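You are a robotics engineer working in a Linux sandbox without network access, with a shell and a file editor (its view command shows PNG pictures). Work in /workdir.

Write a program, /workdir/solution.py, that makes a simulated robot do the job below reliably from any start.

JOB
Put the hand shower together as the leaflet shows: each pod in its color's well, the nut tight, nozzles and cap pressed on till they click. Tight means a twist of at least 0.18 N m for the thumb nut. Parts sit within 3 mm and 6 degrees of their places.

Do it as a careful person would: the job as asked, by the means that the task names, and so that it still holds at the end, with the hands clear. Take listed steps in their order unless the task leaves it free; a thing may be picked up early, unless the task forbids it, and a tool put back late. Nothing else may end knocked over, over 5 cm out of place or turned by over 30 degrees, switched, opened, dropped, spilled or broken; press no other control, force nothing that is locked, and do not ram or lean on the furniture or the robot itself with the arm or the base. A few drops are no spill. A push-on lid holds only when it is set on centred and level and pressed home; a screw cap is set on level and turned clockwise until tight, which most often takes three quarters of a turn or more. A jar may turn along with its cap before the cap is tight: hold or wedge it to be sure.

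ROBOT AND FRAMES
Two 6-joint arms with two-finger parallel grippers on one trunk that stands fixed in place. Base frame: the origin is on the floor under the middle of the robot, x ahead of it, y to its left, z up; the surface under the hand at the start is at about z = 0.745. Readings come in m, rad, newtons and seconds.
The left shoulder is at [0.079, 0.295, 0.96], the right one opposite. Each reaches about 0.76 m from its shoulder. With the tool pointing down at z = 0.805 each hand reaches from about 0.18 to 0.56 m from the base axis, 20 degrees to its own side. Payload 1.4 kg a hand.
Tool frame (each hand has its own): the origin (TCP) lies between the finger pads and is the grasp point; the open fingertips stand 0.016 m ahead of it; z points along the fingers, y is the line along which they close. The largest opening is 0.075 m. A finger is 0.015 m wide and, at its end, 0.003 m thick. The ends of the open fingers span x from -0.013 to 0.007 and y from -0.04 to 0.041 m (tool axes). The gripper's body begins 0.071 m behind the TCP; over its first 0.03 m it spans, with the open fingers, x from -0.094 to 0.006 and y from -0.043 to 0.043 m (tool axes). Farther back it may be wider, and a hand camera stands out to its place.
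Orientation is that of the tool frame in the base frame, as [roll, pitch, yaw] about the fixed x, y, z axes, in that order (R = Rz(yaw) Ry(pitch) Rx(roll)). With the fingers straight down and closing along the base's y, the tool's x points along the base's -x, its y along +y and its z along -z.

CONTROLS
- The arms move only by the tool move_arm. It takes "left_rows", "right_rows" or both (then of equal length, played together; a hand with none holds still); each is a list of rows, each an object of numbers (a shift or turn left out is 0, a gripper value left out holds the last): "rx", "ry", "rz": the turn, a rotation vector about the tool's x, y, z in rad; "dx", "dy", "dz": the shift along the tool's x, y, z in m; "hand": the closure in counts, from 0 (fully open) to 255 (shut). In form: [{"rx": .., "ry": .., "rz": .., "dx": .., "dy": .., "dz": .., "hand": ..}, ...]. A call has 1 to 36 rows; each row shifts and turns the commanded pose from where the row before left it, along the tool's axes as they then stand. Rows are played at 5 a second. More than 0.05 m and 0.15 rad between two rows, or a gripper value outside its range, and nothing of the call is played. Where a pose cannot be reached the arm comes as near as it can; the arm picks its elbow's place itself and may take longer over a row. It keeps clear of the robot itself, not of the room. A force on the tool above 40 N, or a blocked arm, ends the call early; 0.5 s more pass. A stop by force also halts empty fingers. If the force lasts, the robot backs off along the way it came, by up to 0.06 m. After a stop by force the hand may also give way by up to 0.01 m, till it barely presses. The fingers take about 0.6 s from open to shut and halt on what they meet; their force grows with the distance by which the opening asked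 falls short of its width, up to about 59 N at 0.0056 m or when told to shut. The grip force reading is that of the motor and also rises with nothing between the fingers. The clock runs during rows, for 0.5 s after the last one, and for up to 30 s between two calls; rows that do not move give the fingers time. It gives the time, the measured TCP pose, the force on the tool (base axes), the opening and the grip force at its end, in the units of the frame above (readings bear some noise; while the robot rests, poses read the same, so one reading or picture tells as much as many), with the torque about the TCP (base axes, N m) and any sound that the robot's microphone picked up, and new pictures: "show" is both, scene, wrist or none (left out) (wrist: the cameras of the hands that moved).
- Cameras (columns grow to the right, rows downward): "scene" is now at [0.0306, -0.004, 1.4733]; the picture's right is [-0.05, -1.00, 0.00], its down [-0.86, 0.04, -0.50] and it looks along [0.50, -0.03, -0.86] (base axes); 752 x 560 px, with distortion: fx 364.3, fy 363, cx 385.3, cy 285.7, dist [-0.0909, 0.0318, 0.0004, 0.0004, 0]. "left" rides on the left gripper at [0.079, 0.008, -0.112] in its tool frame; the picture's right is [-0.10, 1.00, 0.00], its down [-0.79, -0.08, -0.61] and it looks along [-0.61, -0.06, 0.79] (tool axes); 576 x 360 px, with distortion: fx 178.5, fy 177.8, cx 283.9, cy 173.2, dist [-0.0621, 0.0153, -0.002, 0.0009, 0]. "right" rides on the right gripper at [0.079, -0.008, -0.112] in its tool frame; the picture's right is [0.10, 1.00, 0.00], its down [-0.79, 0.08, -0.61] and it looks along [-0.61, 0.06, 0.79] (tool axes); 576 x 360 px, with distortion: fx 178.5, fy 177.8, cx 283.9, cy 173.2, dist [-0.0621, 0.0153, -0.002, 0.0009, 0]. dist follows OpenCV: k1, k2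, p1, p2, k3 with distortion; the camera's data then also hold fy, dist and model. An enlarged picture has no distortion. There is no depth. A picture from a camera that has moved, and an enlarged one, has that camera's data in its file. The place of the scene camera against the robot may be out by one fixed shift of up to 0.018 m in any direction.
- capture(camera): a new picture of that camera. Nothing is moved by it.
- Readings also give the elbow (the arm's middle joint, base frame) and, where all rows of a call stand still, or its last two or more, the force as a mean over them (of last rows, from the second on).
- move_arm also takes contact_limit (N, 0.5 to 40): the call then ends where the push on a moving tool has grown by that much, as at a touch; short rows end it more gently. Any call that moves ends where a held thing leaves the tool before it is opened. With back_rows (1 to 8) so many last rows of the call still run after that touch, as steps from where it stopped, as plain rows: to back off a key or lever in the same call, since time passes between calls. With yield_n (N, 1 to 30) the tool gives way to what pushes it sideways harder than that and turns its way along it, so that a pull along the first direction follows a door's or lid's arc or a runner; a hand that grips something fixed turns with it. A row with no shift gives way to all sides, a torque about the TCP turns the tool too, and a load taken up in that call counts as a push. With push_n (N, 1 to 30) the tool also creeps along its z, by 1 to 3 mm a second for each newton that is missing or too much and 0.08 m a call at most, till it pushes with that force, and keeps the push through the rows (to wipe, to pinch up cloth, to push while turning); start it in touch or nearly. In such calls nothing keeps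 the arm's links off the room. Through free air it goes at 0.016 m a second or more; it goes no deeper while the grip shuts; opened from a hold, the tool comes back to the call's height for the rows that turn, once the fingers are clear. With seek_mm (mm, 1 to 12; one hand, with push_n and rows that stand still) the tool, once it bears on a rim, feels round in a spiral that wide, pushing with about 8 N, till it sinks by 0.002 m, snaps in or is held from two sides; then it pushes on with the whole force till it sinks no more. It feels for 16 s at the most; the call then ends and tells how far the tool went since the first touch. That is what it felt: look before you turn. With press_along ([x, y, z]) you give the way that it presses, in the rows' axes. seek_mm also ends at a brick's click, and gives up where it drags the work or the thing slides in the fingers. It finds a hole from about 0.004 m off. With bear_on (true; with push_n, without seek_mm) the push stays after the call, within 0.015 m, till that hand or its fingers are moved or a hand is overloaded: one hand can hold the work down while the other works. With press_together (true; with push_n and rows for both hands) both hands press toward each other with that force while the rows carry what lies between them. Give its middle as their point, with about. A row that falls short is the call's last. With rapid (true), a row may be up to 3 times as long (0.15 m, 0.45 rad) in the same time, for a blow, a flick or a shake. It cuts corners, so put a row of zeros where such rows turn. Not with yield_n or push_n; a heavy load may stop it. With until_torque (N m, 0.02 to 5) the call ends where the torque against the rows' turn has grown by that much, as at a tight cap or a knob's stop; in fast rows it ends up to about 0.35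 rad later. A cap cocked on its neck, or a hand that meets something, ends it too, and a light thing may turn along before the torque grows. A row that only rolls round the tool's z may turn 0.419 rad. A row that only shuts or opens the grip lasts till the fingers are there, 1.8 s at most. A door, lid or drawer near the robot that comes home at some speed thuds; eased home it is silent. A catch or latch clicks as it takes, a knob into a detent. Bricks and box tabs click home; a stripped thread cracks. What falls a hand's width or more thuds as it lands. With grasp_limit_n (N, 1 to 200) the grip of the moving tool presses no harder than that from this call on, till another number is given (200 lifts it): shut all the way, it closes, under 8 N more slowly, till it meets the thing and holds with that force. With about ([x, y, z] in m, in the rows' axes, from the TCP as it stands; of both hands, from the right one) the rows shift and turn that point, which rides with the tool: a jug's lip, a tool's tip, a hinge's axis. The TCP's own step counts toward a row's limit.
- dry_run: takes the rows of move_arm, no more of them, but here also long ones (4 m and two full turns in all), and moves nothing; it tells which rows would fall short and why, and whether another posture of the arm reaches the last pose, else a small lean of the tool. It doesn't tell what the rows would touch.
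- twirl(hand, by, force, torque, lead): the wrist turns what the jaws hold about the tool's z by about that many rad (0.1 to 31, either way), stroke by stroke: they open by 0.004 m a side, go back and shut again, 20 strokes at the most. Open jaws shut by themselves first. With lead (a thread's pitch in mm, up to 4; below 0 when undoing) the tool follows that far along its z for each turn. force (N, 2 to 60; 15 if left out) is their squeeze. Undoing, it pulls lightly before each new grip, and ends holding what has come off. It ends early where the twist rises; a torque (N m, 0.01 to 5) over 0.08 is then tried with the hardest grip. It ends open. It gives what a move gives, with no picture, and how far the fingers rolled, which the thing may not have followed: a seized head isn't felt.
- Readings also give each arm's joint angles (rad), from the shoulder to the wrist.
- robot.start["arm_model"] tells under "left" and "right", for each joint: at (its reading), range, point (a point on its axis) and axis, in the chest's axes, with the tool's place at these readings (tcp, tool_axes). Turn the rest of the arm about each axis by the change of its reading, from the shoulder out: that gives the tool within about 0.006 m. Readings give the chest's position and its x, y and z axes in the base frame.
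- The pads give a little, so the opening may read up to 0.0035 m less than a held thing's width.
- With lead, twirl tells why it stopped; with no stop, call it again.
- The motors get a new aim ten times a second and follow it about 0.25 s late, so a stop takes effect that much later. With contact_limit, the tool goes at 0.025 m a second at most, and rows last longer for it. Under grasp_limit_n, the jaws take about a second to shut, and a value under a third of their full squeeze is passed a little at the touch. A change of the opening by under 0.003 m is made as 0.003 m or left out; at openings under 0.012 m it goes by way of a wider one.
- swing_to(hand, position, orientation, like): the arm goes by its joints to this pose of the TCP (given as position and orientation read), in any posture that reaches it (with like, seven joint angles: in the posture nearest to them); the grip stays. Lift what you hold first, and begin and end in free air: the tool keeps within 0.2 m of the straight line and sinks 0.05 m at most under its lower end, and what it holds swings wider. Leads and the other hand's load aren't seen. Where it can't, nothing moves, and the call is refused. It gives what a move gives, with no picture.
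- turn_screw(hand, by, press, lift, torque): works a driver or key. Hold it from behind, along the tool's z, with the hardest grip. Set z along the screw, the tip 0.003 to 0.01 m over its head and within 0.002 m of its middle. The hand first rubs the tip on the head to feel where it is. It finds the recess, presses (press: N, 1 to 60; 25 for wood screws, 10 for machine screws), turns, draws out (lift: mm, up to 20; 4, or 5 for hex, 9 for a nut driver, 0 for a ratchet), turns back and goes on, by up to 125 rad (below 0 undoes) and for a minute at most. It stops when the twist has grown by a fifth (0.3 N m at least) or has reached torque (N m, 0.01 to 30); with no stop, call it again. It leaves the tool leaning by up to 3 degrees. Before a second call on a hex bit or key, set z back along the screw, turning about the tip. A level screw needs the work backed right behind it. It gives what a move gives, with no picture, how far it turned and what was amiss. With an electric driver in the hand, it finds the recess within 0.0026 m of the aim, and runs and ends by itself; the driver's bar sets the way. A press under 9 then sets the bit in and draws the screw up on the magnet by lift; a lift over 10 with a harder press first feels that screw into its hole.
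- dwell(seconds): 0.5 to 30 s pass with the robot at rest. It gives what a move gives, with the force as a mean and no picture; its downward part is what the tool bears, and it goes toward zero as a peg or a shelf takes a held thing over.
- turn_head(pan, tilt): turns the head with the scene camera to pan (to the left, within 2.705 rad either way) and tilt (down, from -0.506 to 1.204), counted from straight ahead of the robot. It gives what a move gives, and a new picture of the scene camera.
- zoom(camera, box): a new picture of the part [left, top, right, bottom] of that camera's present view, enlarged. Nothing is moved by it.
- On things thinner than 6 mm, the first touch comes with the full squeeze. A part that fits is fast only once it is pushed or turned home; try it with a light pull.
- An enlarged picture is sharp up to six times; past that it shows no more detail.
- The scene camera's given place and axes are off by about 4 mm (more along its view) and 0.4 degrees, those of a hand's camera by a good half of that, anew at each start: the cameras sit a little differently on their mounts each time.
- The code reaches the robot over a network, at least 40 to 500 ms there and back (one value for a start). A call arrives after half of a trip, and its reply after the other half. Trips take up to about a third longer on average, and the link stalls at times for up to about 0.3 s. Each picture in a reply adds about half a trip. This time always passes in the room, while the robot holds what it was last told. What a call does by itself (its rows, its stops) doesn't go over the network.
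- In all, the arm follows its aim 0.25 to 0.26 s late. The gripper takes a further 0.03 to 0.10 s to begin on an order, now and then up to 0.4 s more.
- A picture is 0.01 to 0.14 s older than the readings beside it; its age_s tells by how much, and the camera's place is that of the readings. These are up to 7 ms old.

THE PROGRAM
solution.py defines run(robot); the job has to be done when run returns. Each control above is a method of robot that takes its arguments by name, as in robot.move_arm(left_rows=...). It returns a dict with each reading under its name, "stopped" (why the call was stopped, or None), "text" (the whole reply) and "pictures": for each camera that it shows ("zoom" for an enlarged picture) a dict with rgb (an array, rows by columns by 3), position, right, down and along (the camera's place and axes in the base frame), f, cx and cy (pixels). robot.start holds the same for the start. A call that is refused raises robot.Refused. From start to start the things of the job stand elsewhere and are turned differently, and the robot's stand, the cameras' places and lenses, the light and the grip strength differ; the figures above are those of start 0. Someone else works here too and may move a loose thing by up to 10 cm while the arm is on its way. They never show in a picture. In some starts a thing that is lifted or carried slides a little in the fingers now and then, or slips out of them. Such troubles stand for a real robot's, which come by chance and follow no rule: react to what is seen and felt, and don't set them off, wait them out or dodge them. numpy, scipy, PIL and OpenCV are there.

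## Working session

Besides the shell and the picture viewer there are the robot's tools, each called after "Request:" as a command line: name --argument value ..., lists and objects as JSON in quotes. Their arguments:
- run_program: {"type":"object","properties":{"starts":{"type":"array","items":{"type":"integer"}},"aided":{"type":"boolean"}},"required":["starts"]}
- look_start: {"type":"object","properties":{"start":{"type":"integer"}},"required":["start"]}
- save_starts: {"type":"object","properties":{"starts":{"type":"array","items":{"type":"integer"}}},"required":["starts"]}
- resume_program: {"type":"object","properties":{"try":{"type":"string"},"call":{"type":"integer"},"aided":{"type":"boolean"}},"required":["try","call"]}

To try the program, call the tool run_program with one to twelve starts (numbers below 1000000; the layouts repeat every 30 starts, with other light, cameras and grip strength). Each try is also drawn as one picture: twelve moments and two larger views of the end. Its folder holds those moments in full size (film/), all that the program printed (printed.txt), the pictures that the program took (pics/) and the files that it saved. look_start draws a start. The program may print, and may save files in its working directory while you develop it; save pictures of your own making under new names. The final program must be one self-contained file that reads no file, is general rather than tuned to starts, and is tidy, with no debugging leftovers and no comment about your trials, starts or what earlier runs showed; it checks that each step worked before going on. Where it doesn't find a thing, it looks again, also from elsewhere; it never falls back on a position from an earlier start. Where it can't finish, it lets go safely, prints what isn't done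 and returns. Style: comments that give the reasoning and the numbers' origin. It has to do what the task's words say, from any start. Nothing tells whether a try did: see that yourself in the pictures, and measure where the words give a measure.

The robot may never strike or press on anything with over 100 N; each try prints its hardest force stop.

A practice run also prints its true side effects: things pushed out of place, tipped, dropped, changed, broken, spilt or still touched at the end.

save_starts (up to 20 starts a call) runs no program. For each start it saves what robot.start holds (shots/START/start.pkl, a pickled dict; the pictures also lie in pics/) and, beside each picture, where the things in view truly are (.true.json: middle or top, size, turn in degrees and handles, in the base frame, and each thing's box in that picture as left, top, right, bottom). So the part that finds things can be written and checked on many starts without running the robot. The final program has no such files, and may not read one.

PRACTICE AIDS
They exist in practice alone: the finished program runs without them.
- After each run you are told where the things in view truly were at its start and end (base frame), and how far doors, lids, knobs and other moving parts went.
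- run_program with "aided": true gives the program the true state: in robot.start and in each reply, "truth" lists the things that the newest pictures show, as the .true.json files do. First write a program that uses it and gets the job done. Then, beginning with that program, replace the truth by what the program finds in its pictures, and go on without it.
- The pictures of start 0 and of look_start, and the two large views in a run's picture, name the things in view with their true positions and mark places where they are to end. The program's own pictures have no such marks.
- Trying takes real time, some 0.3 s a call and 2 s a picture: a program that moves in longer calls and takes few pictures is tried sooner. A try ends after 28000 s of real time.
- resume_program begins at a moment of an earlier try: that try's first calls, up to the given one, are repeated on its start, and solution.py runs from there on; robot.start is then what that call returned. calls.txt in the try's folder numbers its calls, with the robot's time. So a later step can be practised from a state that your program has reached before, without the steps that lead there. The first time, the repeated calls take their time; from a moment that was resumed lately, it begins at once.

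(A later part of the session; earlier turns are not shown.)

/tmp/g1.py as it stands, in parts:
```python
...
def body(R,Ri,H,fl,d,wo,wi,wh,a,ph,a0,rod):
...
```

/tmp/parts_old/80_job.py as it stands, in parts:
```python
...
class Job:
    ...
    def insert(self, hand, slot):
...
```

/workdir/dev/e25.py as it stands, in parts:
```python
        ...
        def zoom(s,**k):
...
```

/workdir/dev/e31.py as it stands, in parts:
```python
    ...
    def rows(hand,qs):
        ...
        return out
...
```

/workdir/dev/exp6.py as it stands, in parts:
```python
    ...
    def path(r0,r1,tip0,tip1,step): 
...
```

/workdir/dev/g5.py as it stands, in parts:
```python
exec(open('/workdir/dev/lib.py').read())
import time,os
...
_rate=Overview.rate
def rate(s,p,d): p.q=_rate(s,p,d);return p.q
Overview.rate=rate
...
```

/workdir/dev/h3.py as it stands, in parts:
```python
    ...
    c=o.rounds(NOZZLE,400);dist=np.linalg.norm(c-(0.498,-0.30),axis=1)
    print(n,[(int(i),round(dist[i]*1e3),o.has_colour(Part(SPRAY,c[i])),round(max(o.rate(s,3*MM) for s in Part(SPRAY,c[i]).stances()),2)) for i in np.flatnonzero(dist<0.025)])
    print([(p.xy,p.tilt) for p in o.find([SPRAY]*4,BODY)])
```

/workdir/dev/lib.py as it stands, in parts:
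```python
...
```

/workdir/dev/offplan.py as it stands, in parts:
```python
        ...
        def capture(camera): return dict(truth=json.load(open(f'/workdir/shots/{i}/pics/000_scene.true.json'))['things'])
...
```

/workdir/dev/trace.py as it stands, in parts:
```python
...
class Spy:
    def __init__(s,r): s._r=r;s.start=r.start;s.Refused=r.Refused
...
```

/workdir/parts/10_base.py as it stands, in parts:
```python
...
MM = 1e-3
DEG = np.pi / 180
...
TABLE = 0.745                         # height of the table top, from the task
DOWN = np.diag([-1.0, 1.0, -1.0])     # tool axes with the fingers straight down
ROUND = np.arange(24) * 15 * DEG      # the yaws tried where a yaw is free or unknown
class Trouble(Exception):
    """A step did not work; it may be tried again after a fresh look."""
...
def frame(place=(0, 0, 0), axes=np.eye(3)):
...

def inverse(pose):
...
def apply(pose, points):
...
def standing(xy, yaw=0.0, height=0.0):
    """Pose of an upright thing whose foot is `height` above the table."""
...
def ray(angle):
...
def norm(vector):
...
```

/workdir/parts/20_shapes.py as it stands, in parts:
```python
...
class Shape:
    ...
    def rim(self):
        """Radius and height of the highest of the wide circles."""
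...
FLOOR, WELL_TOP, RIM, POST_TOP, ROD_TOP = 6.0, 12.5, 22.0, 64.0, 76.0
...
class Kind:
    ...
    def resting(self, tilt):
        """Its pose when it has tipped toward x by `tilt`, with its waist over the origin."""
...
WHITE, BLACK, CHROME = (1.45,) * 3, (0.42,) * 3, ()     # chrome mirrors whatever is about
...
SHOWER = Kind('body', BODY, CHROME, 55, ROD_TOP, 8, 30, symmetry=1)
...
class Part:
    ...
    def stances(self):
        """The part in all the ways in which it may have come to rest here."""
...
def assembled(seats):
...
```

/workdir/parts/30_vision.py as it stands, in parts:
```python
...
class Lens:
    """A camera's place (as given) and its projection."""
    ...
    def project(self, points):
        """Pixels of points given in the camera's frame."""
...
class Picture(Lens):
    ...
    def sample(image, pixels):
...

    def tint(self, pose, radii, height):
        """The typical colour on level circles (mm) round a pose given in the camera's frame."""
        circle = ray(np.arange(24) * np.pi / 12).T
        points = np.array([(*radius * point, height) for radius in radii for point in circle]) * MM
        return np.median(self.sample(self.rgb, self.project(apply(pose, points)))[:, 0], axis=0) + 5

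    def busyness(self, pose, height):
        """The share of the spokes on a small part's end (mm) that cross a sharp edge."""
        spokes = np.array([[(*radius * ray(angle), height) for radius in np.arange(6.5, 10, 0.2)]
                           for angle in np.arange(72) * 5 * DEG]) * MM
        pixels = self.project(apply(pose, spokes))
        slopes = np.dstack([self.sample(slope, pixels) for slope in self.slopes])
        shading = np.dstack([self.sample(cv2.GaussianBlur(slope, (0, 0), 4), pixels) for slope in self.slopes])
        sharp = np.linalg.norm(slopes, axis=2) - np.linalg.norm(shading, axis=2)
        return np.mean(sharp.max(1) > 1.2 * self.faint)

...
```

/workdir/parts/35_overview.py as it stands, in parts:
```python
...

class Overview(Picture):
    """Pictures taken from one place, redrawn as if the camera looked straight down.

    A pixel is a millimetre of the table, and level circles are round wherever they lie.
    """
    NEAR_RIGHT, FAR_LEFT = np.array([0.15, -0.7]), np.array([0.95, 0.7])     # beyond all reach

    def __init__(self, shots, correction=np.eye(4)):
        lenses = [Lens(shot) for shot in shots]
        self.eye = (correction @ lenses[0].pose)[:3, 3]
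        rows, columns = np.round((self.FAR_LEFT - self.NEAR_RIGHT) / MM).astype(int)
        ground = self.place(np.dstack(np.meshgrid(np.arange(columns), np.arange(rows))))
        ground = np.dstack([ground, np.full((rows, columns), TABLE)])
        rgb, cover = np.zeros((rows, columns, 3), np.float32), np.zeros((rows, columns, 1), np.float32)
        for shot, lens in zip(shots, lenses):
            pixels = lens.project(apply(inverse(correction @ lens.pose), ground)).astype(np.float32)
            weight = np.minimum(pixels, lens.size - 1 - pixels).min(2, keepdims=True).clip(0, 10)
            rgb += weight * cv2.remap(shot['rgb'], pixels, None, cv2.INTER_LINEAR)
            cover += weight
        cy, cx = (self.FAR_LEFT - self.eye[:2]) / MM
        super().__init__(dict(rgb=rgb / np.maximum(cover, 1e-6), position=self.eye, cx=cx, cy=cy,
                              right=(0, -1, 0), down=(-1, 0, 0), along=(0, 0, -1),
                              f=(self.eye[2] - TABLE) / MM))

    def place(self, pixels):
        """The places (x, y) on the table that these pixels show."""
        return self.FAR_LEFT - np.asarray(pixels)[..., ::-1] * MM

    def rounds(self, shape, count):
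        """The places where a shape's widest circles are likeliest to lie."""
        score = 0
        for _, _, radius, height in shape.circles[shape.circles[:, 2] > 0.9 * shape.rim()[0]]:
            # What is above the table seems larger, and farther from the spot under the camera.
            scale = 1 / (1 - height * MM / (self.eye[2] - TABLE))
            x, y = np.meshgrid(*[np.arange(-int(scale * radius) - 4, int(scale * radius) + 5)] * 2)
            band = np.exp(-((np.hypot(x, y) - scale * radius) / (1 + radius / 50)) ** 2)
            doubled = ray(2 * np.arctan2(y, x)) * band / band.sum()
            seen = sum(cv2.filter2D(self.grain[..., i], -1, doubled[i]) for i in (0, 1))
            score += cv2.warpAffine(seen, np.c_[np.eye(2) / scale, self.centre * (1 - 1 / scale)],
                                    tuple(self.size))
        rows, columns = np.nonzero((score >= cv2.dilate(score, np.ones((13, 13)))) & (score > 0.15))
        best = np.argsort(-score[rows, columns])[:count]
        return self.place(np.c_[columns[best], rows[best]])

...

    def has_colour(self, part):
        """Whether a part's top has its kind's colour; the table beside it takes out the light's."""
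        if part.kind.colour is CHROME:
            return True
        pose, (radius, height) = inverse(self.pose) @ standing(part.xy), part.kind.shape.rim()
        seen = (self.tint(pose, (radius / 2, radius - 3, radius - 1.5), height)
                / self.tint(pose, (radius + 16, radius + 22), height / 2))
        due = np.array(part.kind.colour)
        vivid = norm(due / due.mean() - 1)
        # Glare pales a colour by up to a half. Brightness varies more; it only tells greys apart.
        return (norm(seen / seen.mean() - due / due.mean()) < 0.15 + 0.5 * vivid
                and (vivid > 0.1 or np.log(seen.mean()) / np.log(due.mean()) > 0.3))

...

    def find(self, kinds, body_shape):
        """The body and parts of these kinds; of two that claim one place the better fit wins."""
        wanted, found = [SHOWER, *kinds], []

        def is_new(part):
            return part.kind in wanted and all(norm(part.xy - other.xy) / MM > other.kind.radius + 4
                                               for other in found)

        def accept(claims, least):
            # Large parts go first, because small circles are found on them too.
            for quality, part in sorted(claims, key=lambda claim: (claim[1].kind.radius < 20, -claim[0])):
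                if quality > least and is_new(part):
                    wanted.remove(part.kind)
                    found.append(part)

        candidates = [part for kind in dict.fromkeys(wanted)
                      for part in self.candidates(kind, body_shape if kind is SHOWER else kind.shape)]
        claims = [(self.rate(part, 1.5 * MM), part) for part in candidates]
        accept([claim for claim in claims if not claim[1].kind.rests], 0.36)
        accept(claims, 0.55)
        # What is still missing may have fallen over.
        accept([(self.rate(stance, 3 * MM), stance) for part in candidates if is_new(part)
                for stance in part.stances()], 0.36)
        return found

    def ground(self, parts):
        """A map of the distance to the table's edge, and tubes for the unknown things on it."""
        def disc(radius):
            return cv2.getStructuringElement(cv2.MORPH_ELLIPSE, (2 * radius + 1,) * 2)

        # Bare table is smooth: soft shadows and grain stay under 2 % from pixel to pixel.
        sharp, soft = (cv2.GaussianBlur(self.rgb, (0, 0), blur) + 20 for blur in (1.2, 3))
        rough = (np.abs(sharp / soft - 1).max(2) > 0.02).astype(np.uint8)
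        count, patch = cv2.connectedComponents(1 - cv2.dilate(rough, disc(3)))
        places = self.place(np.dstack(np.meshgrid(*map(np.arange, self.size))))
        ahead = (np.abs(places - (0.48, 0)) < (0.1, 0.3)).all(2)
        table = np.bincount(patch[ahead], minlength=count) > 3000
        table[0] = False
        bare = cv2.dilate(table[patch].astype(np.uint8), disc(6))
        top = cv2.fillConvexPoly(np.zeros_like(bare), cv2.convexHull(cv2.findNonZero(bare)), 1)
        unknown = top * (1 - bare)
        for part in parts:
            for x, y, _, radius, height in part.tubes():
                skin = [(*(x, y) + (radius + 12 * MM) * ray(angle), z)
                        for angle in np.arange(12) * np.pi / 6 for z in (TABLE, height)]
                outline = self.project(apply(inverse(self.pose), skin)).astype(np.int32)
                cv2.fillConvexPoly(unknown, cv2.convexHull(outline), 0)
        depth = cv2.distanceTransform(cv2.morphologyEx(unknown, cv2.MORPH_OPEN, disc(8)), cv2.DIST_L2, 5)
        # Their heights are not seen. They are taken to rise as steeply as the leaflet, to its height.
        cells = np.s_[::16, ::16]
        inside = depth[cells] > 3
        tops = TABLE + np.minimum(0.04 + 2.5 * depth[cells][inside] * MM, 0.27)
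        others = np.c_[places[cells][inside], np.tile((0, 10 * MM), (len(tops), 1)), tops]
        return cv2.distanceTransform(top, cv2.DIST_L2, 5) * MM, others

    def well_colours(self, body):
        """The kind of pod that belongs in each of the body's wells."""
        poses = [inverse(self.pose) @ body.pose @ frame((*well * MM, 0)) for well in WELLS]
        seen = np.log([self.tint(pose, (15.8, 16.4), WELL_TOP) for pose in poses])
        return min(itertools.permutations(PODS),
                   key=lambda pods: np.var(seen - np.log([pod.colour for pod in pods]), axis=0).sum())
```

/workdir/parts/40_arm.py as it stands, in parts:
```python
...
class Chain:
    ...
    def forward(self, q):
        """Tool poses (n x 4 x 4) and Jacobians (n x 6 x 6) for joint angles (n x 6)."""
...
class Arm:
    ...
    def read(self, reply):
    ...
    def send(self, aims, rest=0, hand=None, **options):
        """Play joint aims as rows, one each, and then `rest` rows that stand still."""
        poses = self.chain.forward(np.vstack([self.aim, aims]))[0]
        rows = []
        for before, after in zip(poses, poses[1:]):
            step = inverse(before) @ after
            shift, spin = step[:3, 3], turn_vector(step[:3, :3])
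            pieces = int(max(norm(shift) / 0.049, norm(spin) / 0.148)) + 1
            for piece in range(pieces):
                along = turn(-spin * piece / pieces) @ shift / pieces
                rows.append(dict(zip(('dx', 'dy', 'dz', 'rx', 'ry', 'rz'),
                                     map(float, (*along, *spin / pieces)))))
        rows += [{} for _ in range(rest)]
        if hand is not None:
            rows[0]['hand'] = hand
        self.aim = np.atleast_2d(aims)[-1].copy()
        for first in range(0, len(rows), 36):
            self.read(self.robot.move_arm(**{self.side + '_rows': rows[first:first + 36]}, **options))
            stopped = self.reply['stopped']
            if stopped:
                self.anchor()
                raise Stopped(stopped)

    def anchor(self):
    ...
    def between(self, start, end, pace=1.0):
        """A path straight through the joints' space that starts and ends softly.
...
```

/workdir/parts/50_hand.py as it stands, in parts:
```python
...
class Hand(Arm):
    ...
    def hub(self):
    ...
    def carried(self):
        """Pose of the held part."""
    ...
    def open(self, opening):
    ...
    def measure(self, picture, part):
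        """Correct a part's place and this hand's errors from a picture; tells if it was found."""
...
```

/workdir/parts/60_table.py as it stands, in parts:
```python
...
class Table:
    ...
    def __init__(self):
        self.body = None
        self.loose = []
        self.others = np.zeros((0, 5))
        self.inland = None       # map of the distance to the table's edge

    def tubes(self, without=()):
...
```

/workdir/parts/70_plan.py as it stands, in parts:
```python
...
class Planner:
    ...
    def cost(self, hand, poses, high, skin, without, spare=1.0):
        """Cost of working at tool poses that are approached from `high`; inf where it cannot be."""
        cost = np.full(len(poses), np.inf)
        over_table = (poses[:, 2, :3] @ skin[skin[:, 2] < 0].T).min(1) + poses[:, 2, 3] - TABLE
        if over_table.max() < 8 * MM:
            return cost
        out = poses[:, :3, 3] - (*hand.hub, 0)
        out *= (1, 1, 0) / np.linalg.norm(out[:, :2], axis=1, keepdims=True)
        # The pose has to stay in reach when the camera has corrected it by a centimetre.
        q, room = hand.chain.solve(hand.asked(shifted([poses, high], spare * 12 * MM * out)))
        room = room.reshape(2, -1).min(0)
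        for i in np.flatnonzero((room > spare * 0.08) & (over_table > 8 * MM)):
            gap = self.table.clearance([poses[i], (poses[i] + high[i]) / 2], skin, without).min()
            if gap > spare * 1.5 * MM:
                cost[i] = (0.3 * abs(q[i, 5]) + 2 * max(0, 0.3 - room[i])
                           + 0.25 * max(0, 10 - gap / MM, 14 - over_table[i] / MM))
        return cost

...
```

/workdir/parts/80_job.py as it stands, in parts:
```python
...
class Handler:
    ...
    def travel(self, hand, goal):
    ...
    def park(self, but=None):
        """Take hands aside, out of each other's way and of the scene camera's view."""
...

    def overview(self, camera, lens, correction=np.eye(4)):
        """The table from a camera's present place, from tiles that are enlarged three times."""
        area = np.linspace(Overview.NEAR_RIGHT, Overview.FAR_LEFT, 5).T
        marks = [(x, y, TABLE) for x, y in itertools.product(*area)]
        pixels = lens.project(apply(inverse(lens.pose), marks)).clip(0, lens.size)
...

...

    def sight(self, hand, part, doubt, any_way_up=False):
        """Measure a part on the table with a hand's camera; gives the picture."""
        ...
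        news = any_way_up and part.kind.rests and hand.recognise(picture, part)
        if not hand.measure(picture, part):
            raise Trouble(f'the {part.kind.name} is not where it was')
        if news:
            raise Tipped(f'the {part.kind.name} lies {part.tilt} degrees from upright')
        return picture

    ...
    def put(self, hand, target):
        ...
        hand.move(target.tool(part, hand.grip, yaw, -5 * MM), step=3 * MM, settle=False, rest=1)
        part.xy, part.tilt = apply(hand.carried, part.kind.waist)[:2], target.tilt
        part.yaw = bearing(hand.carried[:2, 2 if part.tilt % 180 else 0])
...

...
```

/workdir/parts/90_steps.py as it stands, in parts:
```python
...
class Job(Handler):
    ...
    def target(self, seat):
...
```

```bash
cd /workdir && cat > /tmp/e.py <<'E'
import sys;sys.path.insert(0,'/workdir/dev');from ed import *
import os
B,S,V,O,A,H,T,P,J,X=sorted(os.listdir('parts'))
sub(A,"""        poses = self.chain.forward(np.vstack([self.aim, aims]))[0]
""","""        # The robot keeps its aims 0.02 rad or so inside the joints' ranges.
        aims = np.clip(aims, *self.chain.limits.T + ((0.03,), (-0.03,)))
        poses = self.chain.forward(np.vstack([self.aim, aims]))[0]
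""")
sub(A,"        self.aim = np.atleast_2d(aims)[-1].copy()\n","        self.aim = aims[-1]\n")
sub(A,"""            stopped = self.reply['stopped']
            if stopped:
""","""            stopped = self.reply['stopped']
            if 'out of reach' in self.reply['text']:
                stopped = stopped or f'the {self.side} arm fell short'
            if stopped:
""")
sub(P,"""        if over_table.max() < 8 * MM:
            return cost
""","""        # Dry runs show that the robot's body keeps the wrist, 0.2 m up the tool, beyond x = 0.21 m.
        free = (over_table > 8 * MM) & (high[:, 0, 3] - 0.2 * high[:, 0, 2] > 0.21)
        if not free.any():
            return cost
""")
sub(P,"(room > spare * 0.08) & (over_table > 8 * MM)","free & (room > spare * 0.08)")
# overview
sub(O,"def __init__(self, shots, correction=np.eye(4)):","def __init__(self, shots, correction=np.eye(4), bare=None):")
sub(O,"""                              f=(self.eye[2] - TABLE) / MM))
""",'''                              f=(self.eye[2] - TABLE) / MM))
        self.bare = self.bare_table() if bare is None else bare

    def bare_table(self):
        """A mask of the smooth patches in front of the robot."""
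        # Soft shadows and grain stay under 2 % from pixel to pixel.
        sharp, soft = (cv2.GaussianBlur(self.rgb, (0, 0), blur) + 20 for blur in (1.2, 3))
        rough = (np.abs(sharp / soft - 1).max(2) > 0.02).astype(np.uint8)
        count, patch = cv2.connectedComponents(1 - cv2.dilate(rough, disc(3)))
        ahead = (np.abs(self.PLACES - (0.48, 0)) < (0.1, 0.3)).all(2)
        table = np.bincount(patch[ahead], minlength=count) > 3000
        table[0] = False
        return table[patch].astype(np.uint8)
''')
between(O,"        def disc(radius):","        top = cv2.fillConvexPoly","        bare = cv2.dilate(self.bare, disc(6))\n")
sub(O,"class Overview(Picture):",'''def disc(radius):
    return cv2.getStructuringElement(cv2.MORPH_ELLIPSE, (2 * radius + 1,) * 2)


class Overview(Picture):''')
sub(O,"""# beyond all reach
""","""# beyond all reach
    PLACES = FAR_LEFT - np.dstack(np.mgrid[:800, :1400]) * MM                # that the pixels show
""")
between(O,"        rows, columns = np.round((self.FAR_LEFT","        for shot, lens in zip","""        ground = np.insert(self.PLACES, 2, TABLE, axis=2)
        rgb = cover = 0
""")
sub(O,"""            rgb += weight * cv2.remap(shot['rgb'], pixels, None, cv2.INTER_LINEAR)
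            cover += weight
""","""            rgb += weight * cv2.remap(shot['rgb'], pixels, None, cv2.INTER_LINEAR)
            cover += weight
""")
between(O,"    def place(self, pixels):","    def rounds","")
sub(O,"return self.place(np.c_[columns[best], rows[best]])","return self.PLACES[rows[best], columns[best]]")
sub(O,"np.c_[places[cells][inside]","np.c_[self.PLACES[cells][inside]")
between(O,"    def has_colour","    def rate",'''    def plausible(self, part):
        """Whether a part has bare table beside it, and its kind's colour against that."""
        pose, (radius, height) = inverse(self.pose) @ standing(part.xy), part.kind.shape.rim()
        beside = self.circles(pose, radius + np.array([14, 20, 26]), height / 2)
        bare = self.sample(self.bare, beside)[:, 0] > 0
        if bare.mean() < 0.15:
            return False
        if part.kind.colour is CHROME:
            return True
        table = self.tint(beside[bare])
        seen = self.tint(self.circles(pose, (radius / 2, radius - 3, radius - 1.5), height)) / table
        due = np.array(part.kind.colour)
        vivid = norm(due / due.mean() - 1)
        # Glare pales a colour by up to a half. Brightness varies more; it only tells black from
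        # white, and on a table that is bright itself, white is hardly brighter.
        return (norm(seen / seen.mean() - due / due.mean()) < 0.15 + 0.5 * vivid
                and (vivid > 0.1 or (seen.mean() < 0.8 if due.mean() < 1 else seen.mean() > 0.97)))

''')
import re
s=open('parts/'+O).read().replace('has_colour','plausible');open('parts/'+O,'w').write(s)
sub(O,"self.tint(pose, (15.8, 16.4), WELL_TOP)","self.tint(self.circles(pose, (15.8, 16.4), WELL_TOP))")
between(V,"    def tint(self","    def busyness",'''    def circles(self, pose, radii, height):
        """Pixels on level circles (mm) round a pose given in the camera's frame."""
        points = [(*radius * ray(angle), height) for radius in radii for angle in ROUND]
        return self.project(apply(pose, np.array(points) * MM))

    def tint(self, pixels):
        """The typical colour at some pixels."""
        return np.median(self.sample(self.rgb, pixels)[:, 0], axis=0) + 5

''')
sub(O,'''    def find(self, kinds, body_shape):
        """The body and parts of these kinds; of two that claim one place the better fit wins."""
''','''    def find(self, kinds, body_shape, vacant):
        """The body and parts of these kinds; of two that claim one place the better fit wins.

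        A doubtful fit counts less at the `vacant` places, where a closer look has found nothing.
        """
''')
sub(O,"""        accept([(self.rate(stance, 3 * MM), stance) for part in candidates if is_new(part)
                for stance in part.stances()], 0.36)
""","""        accept([(self.rate(stance, 3 * MM) - 0.08 * sum(norm(part.xy - xy) < 0.02 for xy in vacant), stance)
                for part in candidates if is_new(part) for stance in part.stances()], 0.36)
""")
sub(T,"""        self.inland = None       # map of the distance to the table's edge
""","""        self.bare = None         # map of where the head sees bare table
        self.inland = None       # map of the distance to the table's edge
        self.vacant = []         # places at which a hand's camera has missed a part
""")
between(J,"    def overview(self","    def sight",'''    def overview(self, camera, lens, **options):
        """The table from a camera's present place, from tiles that are enlarged three times."""
        area = np.linspace(Overview.NEAR_RIGHT, Overview.FAR_LEFT, 5).T
        marks = [(x, y, TABLE) for x, y in itertools.product(*area)]
        pixels = lens.project(apply(inverse(lens.pose), marks)).clip(0, lens.size)
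        size = lens.size / 3
        corners = [np.linspace(low, high - step, int(np.ceil((high - low) / step - 1e-6)))
                   for low, high, step in zip(pixels.min(0), pixels.max(0), size)]
        boxes = [np.r_[corner, corner + size].tolist() for corner in itertools.product(*corners)]
        return Overview([self.robot.zoom(camera=camera, box=box)['pictures']['zoom'] for box in boxes],
                        **options)

    def survey(self):
        """Look the table over for all parts; the body and the one that is next have to be found."""
        table, most = self.table, 0
        self.park()
        for pan in (0.0, 0.35, -0.35):
            view = self.overview('scene', Lens(self.robot.turn_head(pan=pan, tilt=0.95)['pictures']['scene']))
            found = view.find(self.todo, assembled(self.seats), table.vacant)
            bodies = [part for part in found if part.kind is SHOWER]
            if bodies and len(found) > most:
                most, table.body = len(found), bodies[0]
                table.loose = [part for part in found if part is not table.body]
                table.bare, (table.inland, table.others) = view.bare, view.ground(found)
                self.well_colours = self.well_colours or view.well_colours(table.body)
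            if most > len(self.todo):
                return
        if not most:
            raise Trouble('the body is not to be seen')
        if any(part.kind is self.todo[0] for part in table.loose):
            return
        # The hands' cameras see behind the things that hide a part from the head.
        for hand, aside in itertools.product(self.hands, (0.06, 0.3)):
            self.travel(hand, frame((0.36, np.sign(hand.hub[1]) * aside, TABLE + 0.2), DOWN))
            lens = Lens(self.robot.capture(camera=hand.side)['pictures'][hand.side])
            view = self.overview(hand.side, lens, correction=hand.true @ hand.mount @ inverse(lens.pose),
                                 bare=table.bare)
            for part in view.find(self.todo, table.body.shape, table.vacant):
                if part.kind is self.todo[0] and norm(part.xy - table.body.xy) > 0.06:
                    part.doubt = 12 * MM
                    return table.loose.append(part)
        raise Trouble(f'the {self.todo[0].name} is not to be seen')

''')
sub(J,"""        if not hand.measure(picture, part):
            raise Trouble(f'the {part.kind.name} is not where it was')
""","""        if not hand.measure(picture, part):
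            self.table.vacant.append(part.xy)
            raise Trouble(f'the {part.kind.name} is not where it was')
""")
sub(J,"""        part.xy, part.tilt = apply(hand.carried""","""        if hand.carried[2, 3] - TABLE - part.kind.resting(target.tilt * DEG)[2, 3] > 8 * MM and hand.force[2] > 8:
            raise Trouble(f'something is under the {part.kind.name}')
        part.xy, part.tilt = apply(hand.carried""")
E
python3 /tmp/e.py; cat dev/g5.py; grep -h -A3 " put " runs/027_start*/log.txt runs/025_start*/log.txt -A5 | grep "move to" | grep foot | awk 'NR%2==0' | sed 's/.*foot\[\([^]]*\)\].*F\[\([^]]*\)\].*/\1 \2/' | awk '{printf "%s/%s ",$3,$6}'
```

```text
exec(open('/workdir/dev/lib.py').read())
import time,os
K={'body':SHOWER,'white':PODS[0],'black':PODS[1],'orange':PODS[2],'spacer':SPACER,'spreader':PLATE,'rotor':WHEEL,'face':FRONT,'nozzle':SPRAY,'nut':THUMB,'cap':COVER}
_rate=Overview.rate
def rate(s,p,d): p.q=_rate(s,p,d);return p.q
Overview.rate=rate
for f in sys.argv[1:]:
    d=pickle.load(open(f+'/survey.pkl','rb'));ov=Overview(d['tiles']);t0=time.time()
    n=int(f.split('start')[1]);truth=d.get('truth') or json.load(open(f'/workdir/shots/{n%30}/pics/000_scene.true.json'))['things']
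    F=ov.find(ORDER,BODY);out=[]
    for p in F:
        c=[(norm(np.array(t['centre'][:2])-(0.0745*ray(t['yaw']*DEG) if p.kind is SHOWER else 0)-p.xy),t['tilt']) for t in truth if any(w in t['name'] and k is p.kind for w,k in K.items())]
        e,tl=min(c) if c else (9,0)
        if e>0.022 or tl or p.tilt or p.q<0.5: out.append('%s q%.2f e%.0f tilt %d/%d'%(p.kind.name,p.q,e*1e3,p.tilt,tl))
    print(f[-11:],len(F),'%.1fs'%(time.time()-t0),out,flush=True)
-1.8/6.5 1.4/8.1 -2.2/3.8 -0.6/9.2 0.5/7.3 -0.9/5.8 0.3/5.4 1.4/5.8 -2.3/3.1 2.5/10.2 8.0/2.9 -3.1/2.9 -1.2/6.9 -3.1/5.7 0.6/6.8 -2.0/4.6 4.1/4.4 1.1/8.7 1.6/7.7 2.2/8.2 0.3/8.1 2.9/8.6 0.4/7.0 3.0/12.0 -1.2/2.5 -2.7/6.6 30.5/20.4 10.2/2.5 -2.4/2.4 -0.7/4.1 5.5/5.5 2.5/3.7 1.0/5.1 -2.7/3.2 1.6/4.6 12.8/15.6 -2.6/6.0 0.4/5.7 -2.7/1.0 -2.6/3.8 -2.5/4.1 1.1/6.5 0.3/8.4 -2.4/5.4 -3.0/5.3 1.0/5.7 2.5/3.0 -1.2/4.6 -1.0/6.7 0.5/6.9 -2.8/4.0 -2.5/2.7 1.2/8.0 -0.8/3.2 0.3/9.0 -1.0/3.3 -0.7/12.9 
```

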